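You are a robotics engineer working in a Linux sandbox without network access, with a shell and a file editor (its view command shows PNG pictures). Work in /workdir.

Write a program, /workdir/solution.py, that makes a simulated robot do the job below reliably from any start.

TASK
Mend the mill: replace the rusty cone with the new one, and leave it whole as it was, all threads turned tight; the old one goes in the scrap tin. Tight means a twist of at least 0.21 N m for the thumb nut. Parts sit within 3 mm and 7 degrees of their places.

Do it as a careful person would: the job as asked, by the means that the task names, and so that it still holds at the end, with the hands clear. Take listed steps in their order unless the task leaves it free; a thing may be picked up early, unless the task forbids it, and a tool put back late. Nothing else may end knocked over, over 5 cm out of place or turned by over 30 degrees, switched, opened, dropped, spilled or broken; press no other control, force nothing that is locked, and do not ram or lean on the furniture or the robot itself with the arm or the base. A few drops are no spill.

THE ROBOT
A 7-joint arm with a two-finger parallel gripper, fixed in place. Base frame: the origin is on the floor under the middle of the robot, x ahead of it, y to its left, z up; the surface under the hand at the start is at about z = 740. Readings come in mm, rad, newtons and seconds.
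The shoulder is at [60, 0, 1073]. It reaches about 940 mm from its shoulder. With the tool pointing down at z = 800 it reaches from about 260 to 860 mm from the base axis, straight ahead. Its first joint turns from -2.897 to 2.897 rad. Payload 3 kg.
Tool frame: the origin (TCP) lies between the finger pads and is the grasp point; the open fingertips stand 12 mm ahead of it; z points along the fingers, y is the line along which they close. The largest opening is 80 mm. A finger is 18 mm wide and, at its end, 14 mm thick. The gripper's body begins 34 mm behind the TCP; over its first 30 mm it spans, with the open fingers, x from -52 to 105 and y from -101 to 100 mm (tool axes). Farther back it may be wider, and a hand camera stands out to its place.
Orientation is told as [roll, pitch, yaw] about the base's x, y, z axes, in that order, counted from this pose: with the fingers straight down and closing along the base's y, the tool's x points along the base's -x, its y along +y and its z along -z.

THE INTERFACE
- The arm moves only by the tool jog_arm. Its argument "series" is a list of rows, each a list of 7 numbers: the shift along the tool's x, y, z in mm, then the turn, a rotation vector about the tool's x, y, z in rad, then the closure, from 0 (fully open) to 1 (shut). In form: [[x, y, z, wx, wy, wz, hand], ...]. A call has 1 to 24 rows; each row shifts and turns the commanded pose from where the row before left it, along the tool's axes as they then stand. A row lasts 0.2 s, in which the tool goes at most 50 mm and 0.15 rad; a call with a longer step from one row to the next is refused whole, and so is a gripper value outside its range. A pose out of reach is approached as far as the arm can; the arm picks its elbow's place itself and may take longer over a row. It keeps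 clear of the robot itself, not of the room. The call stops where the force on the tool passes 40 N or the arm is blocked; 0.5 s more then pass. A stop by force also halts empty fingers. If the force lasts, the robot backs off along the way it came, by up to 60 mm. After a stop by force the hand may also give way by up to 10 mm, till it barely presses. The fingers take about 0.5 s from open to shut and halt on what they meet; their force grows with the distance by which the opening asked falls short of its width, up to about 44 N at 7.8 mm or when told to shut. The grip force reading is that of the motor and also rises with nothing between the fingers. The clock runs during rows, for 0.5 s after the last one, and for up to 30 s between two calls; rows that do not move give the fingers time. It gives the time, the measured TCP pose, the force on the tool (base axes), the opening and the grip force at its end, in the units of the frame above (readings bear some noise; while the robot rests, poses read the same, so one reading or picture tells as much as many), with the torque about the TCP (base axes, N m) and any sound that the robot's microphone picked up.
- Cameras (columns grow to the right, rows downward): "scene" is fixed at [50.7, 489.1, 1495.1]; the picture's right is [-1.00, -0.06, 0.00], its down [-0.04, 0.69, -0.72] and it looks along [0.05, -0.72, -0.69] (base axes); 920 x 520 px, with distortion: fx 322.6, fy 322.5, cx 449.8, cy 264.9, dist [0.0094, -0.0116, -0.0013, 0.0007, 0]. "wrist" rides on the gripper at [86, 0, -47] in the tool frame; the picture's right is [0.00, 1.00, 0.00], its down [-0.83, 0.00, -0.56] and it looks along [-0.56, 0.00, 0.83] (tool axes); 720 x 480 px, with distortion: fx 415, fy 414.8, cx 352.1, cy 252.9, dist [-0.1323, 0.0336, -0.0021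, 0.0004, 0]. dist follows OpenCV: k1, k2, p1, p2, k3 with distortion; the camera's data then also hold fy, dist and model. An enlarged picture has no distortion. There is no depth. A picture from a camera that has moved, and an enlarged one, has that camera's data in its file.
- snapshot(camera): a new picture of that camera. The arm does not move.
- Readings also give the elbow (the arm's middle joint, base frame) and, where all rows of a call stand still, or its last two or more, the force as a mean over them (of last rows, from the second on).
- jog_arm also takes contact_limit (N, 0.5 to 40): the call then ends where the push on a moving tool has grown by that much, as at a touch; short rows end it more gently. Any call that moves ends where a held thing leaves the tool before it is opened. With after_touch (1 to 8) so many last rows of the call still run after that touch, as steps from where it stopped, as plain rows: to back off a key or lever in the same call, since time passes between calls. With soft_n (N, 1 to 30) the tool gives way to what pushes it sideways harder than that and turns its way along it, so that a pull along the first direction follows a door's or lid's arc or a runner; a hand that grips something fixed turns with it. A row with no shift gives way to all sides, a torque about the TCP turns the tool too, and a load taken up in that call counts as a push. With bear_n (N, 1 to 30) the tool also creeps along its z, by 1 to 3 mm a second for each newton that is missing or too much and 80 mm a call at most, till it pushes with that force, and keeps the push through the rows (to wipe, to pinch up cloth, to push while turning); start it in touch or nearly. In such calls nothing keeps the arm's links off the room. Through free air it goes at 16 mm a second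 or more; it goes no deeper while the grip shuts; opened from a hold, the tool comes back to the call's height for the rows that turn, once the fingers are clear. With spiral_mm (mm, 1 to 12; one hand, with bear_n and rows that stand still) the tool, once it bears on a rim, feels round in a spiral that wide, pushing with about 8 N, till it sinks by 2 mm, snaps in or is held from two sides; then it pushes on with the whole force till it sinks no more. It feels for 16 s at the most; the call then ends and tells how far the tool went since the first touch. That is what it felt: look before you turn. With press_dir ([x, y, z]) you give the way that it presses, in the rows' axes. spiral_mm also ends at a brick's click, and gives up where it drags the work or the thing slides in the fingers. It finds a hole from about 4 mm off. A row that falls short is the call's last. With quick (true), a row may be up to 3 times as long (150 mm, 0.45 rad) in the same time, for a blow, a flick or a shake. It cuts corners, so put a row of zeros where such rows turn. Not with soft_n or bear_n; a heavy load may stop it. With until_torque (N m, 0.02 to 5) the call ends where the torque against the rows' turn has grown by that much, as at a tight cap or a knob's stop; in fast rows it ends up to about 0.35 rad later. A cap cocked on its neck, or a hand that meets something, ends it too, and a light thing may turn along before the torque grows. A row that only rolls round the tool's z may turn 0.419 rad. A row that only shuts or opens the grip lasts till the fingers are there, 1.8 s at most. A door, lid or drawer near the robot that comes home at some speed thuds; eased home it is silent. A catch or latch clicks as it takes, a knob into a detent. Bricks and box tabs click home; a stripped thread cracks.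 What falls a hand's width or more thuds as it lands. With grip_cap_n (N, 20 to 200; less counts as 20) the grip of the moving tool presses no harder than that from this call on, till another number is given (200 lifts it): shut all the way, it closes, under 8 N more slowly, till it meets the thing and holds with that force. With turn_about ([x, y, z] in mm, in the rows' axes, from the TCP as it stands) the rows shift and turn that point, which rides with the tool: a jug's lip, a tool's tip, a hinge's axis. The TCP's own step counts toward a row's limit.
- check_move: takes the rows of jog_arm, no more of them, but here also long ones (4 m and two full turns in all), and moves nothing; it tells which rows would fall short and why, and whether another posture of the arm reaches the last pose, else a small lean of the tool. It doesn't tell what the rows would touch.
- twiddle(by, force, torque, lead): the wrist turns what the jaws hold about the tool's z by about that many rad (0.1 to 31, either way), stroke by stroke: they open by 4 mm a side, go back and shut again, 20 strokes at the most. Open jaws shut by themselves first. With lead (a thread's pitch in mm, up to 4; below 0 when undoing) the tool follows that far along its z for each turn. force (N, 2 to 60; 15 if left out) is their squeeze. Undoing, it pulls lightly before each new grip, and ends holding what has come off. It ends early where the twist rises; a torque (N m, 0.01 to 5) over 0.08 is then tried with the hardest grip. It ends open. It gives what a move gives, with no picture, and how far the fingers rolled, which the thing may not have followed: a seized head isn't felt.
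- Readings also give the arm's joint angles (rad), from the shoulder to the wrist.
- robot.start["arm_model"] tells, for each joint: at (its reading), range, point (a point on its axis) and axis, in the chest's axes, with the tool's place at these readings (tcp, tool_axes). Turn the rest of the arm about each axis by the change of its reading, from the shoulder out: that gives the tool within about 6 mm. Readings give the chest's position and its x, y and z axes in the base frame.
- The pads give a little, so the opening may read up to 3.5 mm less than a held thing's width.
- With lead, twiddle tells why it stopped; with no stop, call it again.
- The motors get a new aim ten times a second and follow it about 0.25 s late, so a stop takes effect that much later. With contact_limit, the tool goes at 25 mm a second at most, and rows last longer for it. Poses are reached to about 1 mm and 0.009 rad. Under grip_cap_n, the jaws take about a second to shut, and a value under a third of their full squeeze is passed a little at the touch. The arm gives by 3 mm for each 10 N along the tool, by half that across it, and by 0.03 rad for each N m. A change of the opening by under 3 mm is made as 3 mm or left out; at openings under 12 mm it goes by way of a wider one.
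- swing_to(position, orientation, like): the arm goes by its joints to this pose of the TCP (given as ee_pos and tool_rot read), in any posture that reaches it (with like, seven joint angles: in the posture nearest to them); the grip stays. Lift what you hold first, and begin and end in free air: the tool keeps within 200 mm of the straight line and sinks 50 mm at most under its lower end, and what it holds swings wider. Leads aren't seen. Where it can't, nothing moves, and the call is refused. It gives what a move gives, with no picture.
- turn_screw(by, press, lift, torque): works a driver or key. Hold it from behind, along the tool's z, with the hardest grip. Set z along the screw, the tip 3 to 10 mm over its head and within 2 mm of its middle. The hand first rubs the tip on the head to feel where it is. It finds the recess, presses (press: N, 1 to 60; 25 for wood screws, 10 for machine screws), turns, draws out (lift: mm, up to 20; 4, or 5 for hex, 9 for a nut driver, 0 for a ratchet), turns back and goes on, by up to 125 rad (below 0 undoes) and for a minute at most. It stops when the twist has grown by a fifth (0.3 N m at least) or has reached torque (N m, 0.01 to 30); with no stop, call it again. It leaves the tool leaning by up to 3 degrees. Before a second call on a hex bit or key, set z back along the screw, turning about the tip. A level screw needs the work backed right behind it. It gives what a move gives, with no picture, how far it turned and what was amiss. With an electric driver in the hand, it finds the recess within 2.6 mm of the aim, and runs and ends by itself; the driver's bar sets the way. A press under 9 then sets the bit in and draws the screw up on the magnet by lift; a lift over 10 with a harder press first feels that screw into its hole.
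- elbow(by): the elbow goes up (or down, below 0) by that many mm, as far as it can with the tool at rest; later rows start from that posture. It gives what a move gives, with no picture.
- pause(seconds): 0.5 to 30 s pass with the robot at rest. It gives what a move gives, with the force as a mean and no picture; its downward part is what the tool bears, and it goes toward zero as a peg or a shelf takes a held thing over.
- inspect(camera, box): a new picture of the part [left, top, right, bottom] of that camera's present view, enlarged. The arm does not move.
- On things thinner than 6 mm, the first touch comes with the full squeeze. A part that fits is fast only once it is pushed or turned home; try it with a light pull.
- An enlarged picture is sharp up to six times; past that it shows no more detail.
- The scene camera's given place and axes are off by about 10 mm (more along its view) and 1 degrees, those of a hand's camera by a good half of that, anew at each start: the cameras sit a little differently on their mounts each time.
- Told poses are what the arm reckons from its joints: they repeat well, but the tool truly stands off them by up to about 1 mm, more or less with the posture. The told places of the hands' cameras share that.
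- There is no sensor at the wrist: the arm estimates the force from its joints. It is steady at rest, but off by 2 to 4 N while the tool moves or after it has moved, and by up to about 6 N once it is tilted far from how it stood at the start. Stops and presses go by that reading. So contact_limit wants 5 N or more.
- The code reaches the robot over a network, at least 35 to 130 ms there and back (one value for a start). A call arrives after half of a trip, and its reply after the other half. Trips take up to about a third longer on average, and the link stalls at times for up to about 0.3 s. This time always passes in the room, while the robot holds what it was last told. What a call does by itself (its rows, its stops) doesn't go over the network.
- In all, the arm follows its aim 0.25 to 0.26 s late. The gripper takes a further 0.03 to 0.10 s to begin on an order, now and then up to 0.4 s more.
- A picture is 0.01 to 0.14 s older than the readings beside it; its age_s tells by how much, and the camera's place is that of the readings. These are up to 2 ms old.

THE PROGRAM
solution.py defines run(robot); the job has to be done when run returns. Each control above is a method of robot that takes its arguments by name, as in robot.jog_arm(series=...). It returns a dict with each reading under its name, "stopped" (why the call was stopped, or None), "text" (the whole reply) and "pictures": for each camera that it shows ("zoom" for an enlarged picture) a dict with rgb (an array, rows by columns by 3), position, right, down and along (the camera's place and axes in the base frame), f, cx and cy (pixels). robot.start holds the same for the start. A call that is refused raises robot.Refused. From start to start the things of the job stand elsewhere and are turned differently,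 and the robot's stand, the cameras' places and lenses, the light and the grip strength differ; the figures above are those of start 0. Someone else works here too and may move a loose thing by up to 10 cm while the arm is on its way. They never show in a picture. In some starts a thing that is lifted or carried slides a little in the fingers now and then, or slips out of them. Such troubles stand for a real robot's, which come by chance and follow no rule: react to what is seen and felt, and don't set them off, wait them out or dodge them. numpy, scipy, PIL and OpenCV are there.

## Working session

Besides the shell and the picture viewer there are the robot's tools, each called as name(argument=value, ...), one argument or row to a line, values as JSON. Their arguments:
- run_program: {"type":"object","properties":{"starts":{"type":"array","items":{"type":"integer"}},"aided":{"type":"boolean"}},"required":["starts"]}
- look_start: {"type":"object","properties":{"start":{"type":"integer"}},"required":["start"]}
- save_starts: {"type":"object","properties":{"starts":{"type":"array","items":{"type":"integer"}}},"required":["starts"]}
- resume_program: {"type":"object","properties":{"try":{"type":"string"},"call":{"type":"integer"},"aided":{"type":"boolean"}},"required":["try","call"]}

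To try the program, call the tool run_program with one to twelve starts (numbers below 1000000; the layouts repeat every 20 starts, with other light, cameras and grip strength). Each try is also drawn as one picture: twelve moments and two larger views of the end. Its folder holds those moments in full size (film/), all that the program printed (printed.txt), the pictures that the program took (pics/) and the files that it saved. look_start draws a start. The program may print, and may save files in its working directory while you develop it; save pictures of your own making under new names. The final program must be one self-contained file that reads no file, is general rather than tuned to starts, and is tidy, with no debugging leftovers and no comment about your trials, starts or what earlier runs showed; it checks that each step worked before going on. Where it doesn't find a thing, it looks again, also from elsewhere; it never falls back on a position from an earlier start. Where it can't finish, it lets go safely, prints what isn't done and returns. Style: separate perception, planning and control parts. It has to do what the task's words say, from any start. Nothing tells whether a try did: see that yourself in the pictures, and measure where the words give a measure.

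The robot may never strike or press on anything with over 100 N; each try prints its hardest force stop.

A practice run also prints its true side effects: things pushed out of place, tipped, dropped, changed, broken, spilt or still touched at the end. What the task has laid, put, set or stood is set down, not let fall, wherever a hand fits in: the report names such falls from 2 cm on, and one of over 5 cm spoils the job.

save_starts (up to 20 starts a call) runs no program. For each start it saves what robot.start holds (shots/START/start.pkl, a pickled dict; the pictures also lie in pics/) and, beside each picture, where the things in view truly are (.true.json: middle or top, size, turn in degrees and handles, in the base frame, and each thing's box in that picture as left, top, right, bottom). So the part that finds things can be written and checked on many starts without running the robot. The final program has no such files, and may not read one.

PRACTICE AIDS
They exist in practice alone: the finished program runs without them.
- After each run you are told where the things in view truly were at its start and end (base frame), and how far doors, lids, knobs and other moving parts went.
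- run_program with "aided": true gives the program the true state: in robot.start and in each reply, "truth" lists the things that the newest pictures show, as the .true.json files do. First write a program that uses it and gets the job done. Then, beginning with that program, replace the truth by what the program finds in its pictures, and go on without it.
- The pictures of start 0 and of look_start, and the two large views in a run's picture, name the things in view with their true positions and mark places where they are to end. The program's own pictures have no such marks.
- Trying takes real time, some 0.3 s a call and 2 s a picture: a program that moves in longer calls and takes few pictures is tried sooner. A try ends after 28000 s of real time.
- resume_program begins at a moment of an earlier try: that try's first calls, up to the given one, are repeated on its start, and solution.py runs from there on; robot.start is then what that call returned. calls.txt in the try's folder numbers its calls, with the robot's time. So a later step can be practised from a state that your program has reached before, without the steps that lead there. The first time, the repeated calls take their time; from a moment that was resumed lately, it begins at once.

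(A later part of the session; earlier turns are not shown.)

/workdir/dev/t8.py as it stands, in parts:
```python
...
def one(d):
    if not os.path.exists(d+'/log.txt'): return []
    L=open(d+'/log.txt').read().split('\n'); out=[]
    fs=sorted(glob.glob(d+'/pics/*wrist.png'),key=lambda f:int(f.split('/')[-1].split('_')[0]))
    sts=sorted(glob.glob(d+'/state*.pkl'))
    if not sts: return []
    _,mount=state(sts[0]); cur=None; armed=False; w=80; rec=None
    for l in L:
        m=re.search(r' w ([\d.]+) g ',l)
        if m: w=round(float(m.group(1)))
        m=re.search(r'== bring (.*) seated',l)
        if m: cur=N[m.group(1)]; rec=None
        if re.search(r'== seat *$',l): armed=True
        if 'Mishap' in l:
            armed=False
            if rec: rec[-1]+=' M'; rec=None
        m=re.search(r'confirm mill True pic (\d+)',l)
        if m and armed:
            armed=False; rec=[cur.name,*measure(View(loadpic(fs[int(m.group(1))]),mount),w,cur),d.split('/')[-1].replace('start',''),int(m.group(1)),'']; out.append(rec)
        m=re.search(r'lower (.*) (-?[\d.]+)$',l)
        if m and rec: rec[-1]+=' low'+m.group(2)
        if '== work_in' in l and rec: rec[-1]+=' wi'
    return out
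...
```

resume_program(
  try="049_start203",
  call=42,
)

```text
start 203: the program ran to its end; ended at 288 s after 0 calls; force stops 0; side effects: none; picture: runs/050_start203/film.png
truly, at the start (base frame, mm): cone middle [771.0, -103.0, 752.0], turned -159.0 degrees; mill housing middle [660.0, 125.0, 814.0], turned -90.0 degrees; seed hopper middle [660.0, 125.0, 852.0], turned -90.0 degrees; hopper lid middle [660.0, 125.0, 886.0], turned -90.0 degrees; mill crank middle [660.0, 94.0, 915.0], turned -90.0 degrees; thumb nut middle [660.0, 125.0, 919.0], turned -90.0 degrees; scrap tin top [719.0, 354.0, 744.0], turned -72.0 degrees; pin cap middle [570.0, -253.0, 748.0], turned -90.0 degrees; swivel cover middle [571.0, -320.0, 752.0], turned -90.0 degrees; red slider middle [605.0, -15.0, 753.0], turned -100.0 degrees; pin cap middle [640.0, -253.0, 748.0], turned -90.0 degrees; yellow slider middle [555.0, -395.0, 753.0], turned -90.0 degrees; pin cap middle [710.0, -253.0, 748.0], turned -90.0 degrees
truly, at the end (base frame, mm): cone middle [771.0, -103.0, 752.0], turned -159.0 degrees; mill housing middle [660.0, 125.0, 814.0], turned -90.0 degrees; seed hopper middle [660.0, 125.0, 852.0], turned -90.0 degrees; hopper lid middle [660.0, 126.0, 886.0], turned -90.0 degrees; mill crank middle [660.0, 93.0, 912.0], turned -90.0 degrees; thumb nut middle [660.0, 125.0, 926.0], turned -6.0 degrees; poppy mill middle [655.0, 125.0, 832.0], turned -90.0 degrees; red slider middle [605.0, -15.0, 753.0], turned -100.0 degrees; scrap tin middle [719.0, 354.0, 751.0], turned -72.0 degrees; mill leaflet middle [944.0, 25.0, 873.0], turned -90.0 degrees; swivel cover middle [425.0, 285.0, 752.0], turned -92.0 degrees; pin cap middle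 [640.0, -253.0, 748.0], turned -90.0 degrees; pin cap middle [710.0, -253.0, 748.0], turned -90.0 degrees; pin cap middle [570.0, -253.0, 748.0], turned -90.0 degrees
None
time: 287.7
ee_pos: [660.2, 125.6, 937.1]
tool_rot: [0.002, 0.005, -2.274]
wrist_force: [0.4, -0.1, 1.3]
mean force: [0.41, -0.06, 1.24]
ft_torque: [-0.03, 0.15, -0.02]
width: 45.4
gripper_force: 0.0
joint angles: [-0.428, 0.44, 0.681, 1.953, -0.358, 0.866, -3.569]
elbow: [257.2, -33.0, 1332.0]
chest position: [0.1, 0.0, 1072.9]
chest axes: [[1.0, 0.0, 0.0], [0.0, 1.0, 0.0], [0.0, 0.0, 1.0]]
fingers rolled: -12.566
strokes: 5
```

```bash
cd /workdir && cp dev/final_049.py solution.py && md5sum solution.py runs/049_start203/solution.py && python3 -m py_compile solution.py && for p in 'left the tool' 'fingers missed' 'no way there'; do echo "$p: $(cat runs/049_*/printed.txt | grep -c "$p") in $(grep -l "$p" runs/049_*/printed.txt | wc -l) tries"; done; cat runs/049_*/printed.txt | grep -c 'is mended'
```

```text
bdc64156c5210dbcbe6d3b4d7a84a62a  solution.py
bdc64156c5210dbcbe6d3b4d7a84a62a  runs/049_start203/solution.py
left the tool: 10 in 4 tries
fingers missed: 4 in 4 tries
no way there: 5 in 3 tries
12
```

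```bash
cd /workdir && cat runs/0[34]*/log.txt | grep '     \. ' | grep -oE '(stopped|blocked)[^;]*' | sed -E 's/[0-9]+(\.[0-9]+)?/N/g' | cut -c1-70 | sort | uniq -c | sort -rn | head -14; echo; grep -H '     \. ' runs/0[34]*/log.txt | grep -E 'stopped|blocked' | grep -vE 'as much as was asked|torque asked|left the tool|sank|twist|come off|came off|held from' | sed 's/  */ /g; s#runs/##; s#/log.txt##' | cut -c1-260 | tail -20
```

```text
   1763 stopped in row N: the force on the tool changed by as much as was aske
     77 stopped in row N: the held thing left the tool
     61 stopped in row N: it sank and bears again, or is held from two sides
     10 stopped in row N: the arm was blocked
      9 stopped in row N: the arm was blocked (forearm on something outside)
      3 stopped in row N: the force on the tool passed its limit at N N (the r
      1 stopped in row N: the arm was blocked (hand on something outside)

032_start23: 766.9 #320 . jog_arm 14 [716.6, -83.5, 797.4] [-0.005, 0.689, 1.121] F [0.9, -2.5, -0.2] w 57.9 g 0.0 stopped in row 14: the arm was blocked (forearm on something outside); the commanded pose is now the measured one q3 -0.2 elb 1199
032_start23: 803.1 #339 . jog_arm 14 [718.6, -85.4, 798.0] [-0.014, 0.698, 1.066] F [-0.5, -1.6, 0.0] w 57.9 g 0.0 stopped in row 14: the arm was blocked (forearm on something outside); the commanded pose is now the measured one q3 -0.3 elb 1189
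032_start23: 840.2 #358 . jog_arm 14 [717.3, -83.8, 800.4] [-0.009, 0.658, 1.173] F [0.0, -2.8, 0.5] w 57.9 g 0.1 stopped in row 14: the arm was blocked; the commanded pose is now the measured one q3 -0.3 elb 1205
032_start23: 877.5 #377 . jog_arm 14 [720.9, -86.1, 803.8] [-0.021, 0.679, 1.096] F [-0.6, -2.9, -0.5] w 57.9 g 0.1 stopped in row 14: the arm was blocked (forearm on something outside); the commanded pose is now the measured one q3 -0.4 elb 1193
032_start23: 915.5 #396 . jog_arm 14 [717.9, -84.0, 804.2] [-0.004, 0.632, 1.232] F [-0.6, -3.0, 0.4] w 57.9 g 0.0 stopped in row 13: the arm was blocked; the commanded pose is now the measured one q3 -0.5 elb 1208
032_start23: 955.1 #416 . jog_arm 14 [716.9, -83.7, 794.2] [-0.005, 0.709, 1.075] F [0.0, -2.5, 0.2] w 57.9 g 0.0 stopped in row 14: the arm was blocked; the commanded pose is now the measured one q3 -0.2 elb 1190
032_start23: 992.6 #435 . jog_arm 14 [716.6, -83.8, 797.1] [-0.016, 0.697, 1.105] F [-0.9, -0.5, -0.1] w 57.9 g 0.0 stopped in row 14: the arm was blocked (forearm on something outside); the commanded pose is now the measured one q3 -0.2 elb 1197
032_start23:1029.9 #454 . jog_arm 14 [718.8, -85.2, 797.3] [-0.011, 0.704, 1.072] F [0.7, -2.1, -1.0] w 57.9 g 0.1 stopped in row 14: the arm was blocked; the commanded pose is now the measured one q3 -0.3 elb 1188
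032_start23:1066.7 #473 . jog_arm 14 [720.1, -86.6, 800.4] [-0.018, 0.702, 1.071] F [-1.0, -1.8, -1.3] w 57.9 g 0.0 stopped in row 14: the arm was blocked; the commanded pose is now the measured one q3 -0.3 elb 1188
032_start23:1103.9 #492 . jog_arm 14 [720.7, -86.8, 803.3] [-0.021, 0.677, 1.108] F [1.3, -2.7, 0.3] w 57.9 g 0.0 stopped in row 14: the arm was blocked; the commanded pose is now the measured one q3 -0.4 elb 1194
034_start30: 524.4 #201 . jog_arm 5 {'contact_limit': 8.0} [739.8, 281.8, 780.8] [-0.002, 0.729, -1.313] F [-1.1, 1.1, -0.8] w 38.5 g 25.7 stopped in row 3: the arm was blocked; the commanded pose is now the measured one q3 0.2 elb 1160
034_start32: 334.1 #91 . jog_arm 13 {'contact_limit': 6.0} [530.1, 186.9, 763.8] [0.005, 0.0, -1.054] F [0.2, -0.1, 1.0] w 22.6 g 30.7 stopped in row 10: the force on the tool passed its limit at 40 N (the readings are from after the stop); the commanded pose 
038_start22: 810.3 #363 . jog_arm 2 {'contact_limit': 9.0} [640.9, 42.9, 767.0] [-0.01, 0.735, 2.613] F [0.1, 0.3, 0.5] w 57.6 g 0.1 stopped in row 2: the arm was blocked (forearm on something outside); the commanded pose is now the measured one q3 -0.5 elb 12
038_start22: 886.1 #401 . jog_arm 4 {'contact_limit': 9.0} [640.0, 42.3, 764.4] [0.0, 0.735, 2.619] F [-0.4, -0.4, 0.8] w 57.6 g 0.0 stopped in row 3: the arm was blocked (forearm on something outside); the commanded pose is now the measured one q3 -0.4 elb 12
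038_start22: 962.6 #439 . jog_arm 3 {'contact_limit': 9.0} [643.6, 45.3, 769.6] [-0.024, 0.74, 2.602] F [-0.3, -0.6, 0.3] w 57.6 g 0.1 stopped in row 2: the arm was blocked (forearm on something outside); the commanded pose is now the measured one q3 -0.5 elb 
038_start22:1039.2 #476 . jog_arm 6 {'contact_limit': 9.0} [640.0, 42.1, 768.9] [0.004, 0.731, 2.618] F [0.1, -1.4, -0.1] w 57.6 g 0.1 stopped in row 6: the arm was blocked; the commanded pose is now the measured one q3 -0.5 elb 1217
038_start22:1115.8 #514 . jog_arm 4 {'contact_limit': 9.0} [639.6, 42.3, 762.7] [0.005, 0.737, 2.625] F [0.8, -0.8, 0.7] w 57.6 g 0.0 stopped in row 3: the arm was blocked (forearm on something outside); the commanded pose is now the measured one q3 -0.4 elb 1
039_start36: 615.1 #243 . jog_arm 8 [306.9, 581.6, 880.4] [-0.023, 0.733, 3.115] F [0.8, 0.3, 1.3] w 53.2 g 0.1 stopped in row 8: the arm was blocked (hand on something outside); the commanded pose is now the measured one q3 -0.1 elb 1312
044_start12: 967.7 #415 . jog_arm 8 {'bear_n': 8, 'press_dir': [-0.0019999986666668105, -0.0019999946666709335, 0.9999960000053333]} [580.0, 111.5, 771.6] [-0.002, 0.01, 2.618] F [1.8, 0.5, -0.7] w 8.0 g 0.1 stopped in row 8: the force on the tool passed its l
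044_start12:1523.8 #652 . jog_arm 12 {'contact_limit': 9.0} [556.4, -21.3, 780.6] [0.002, -0.52, 1.21] F [1.6, 0.8, -0.6] w 38.0 g 0.0 stopped in row 9: the force on the tool passed its limit at 40 N (the readings are from after the stop); the commanded pose i
```

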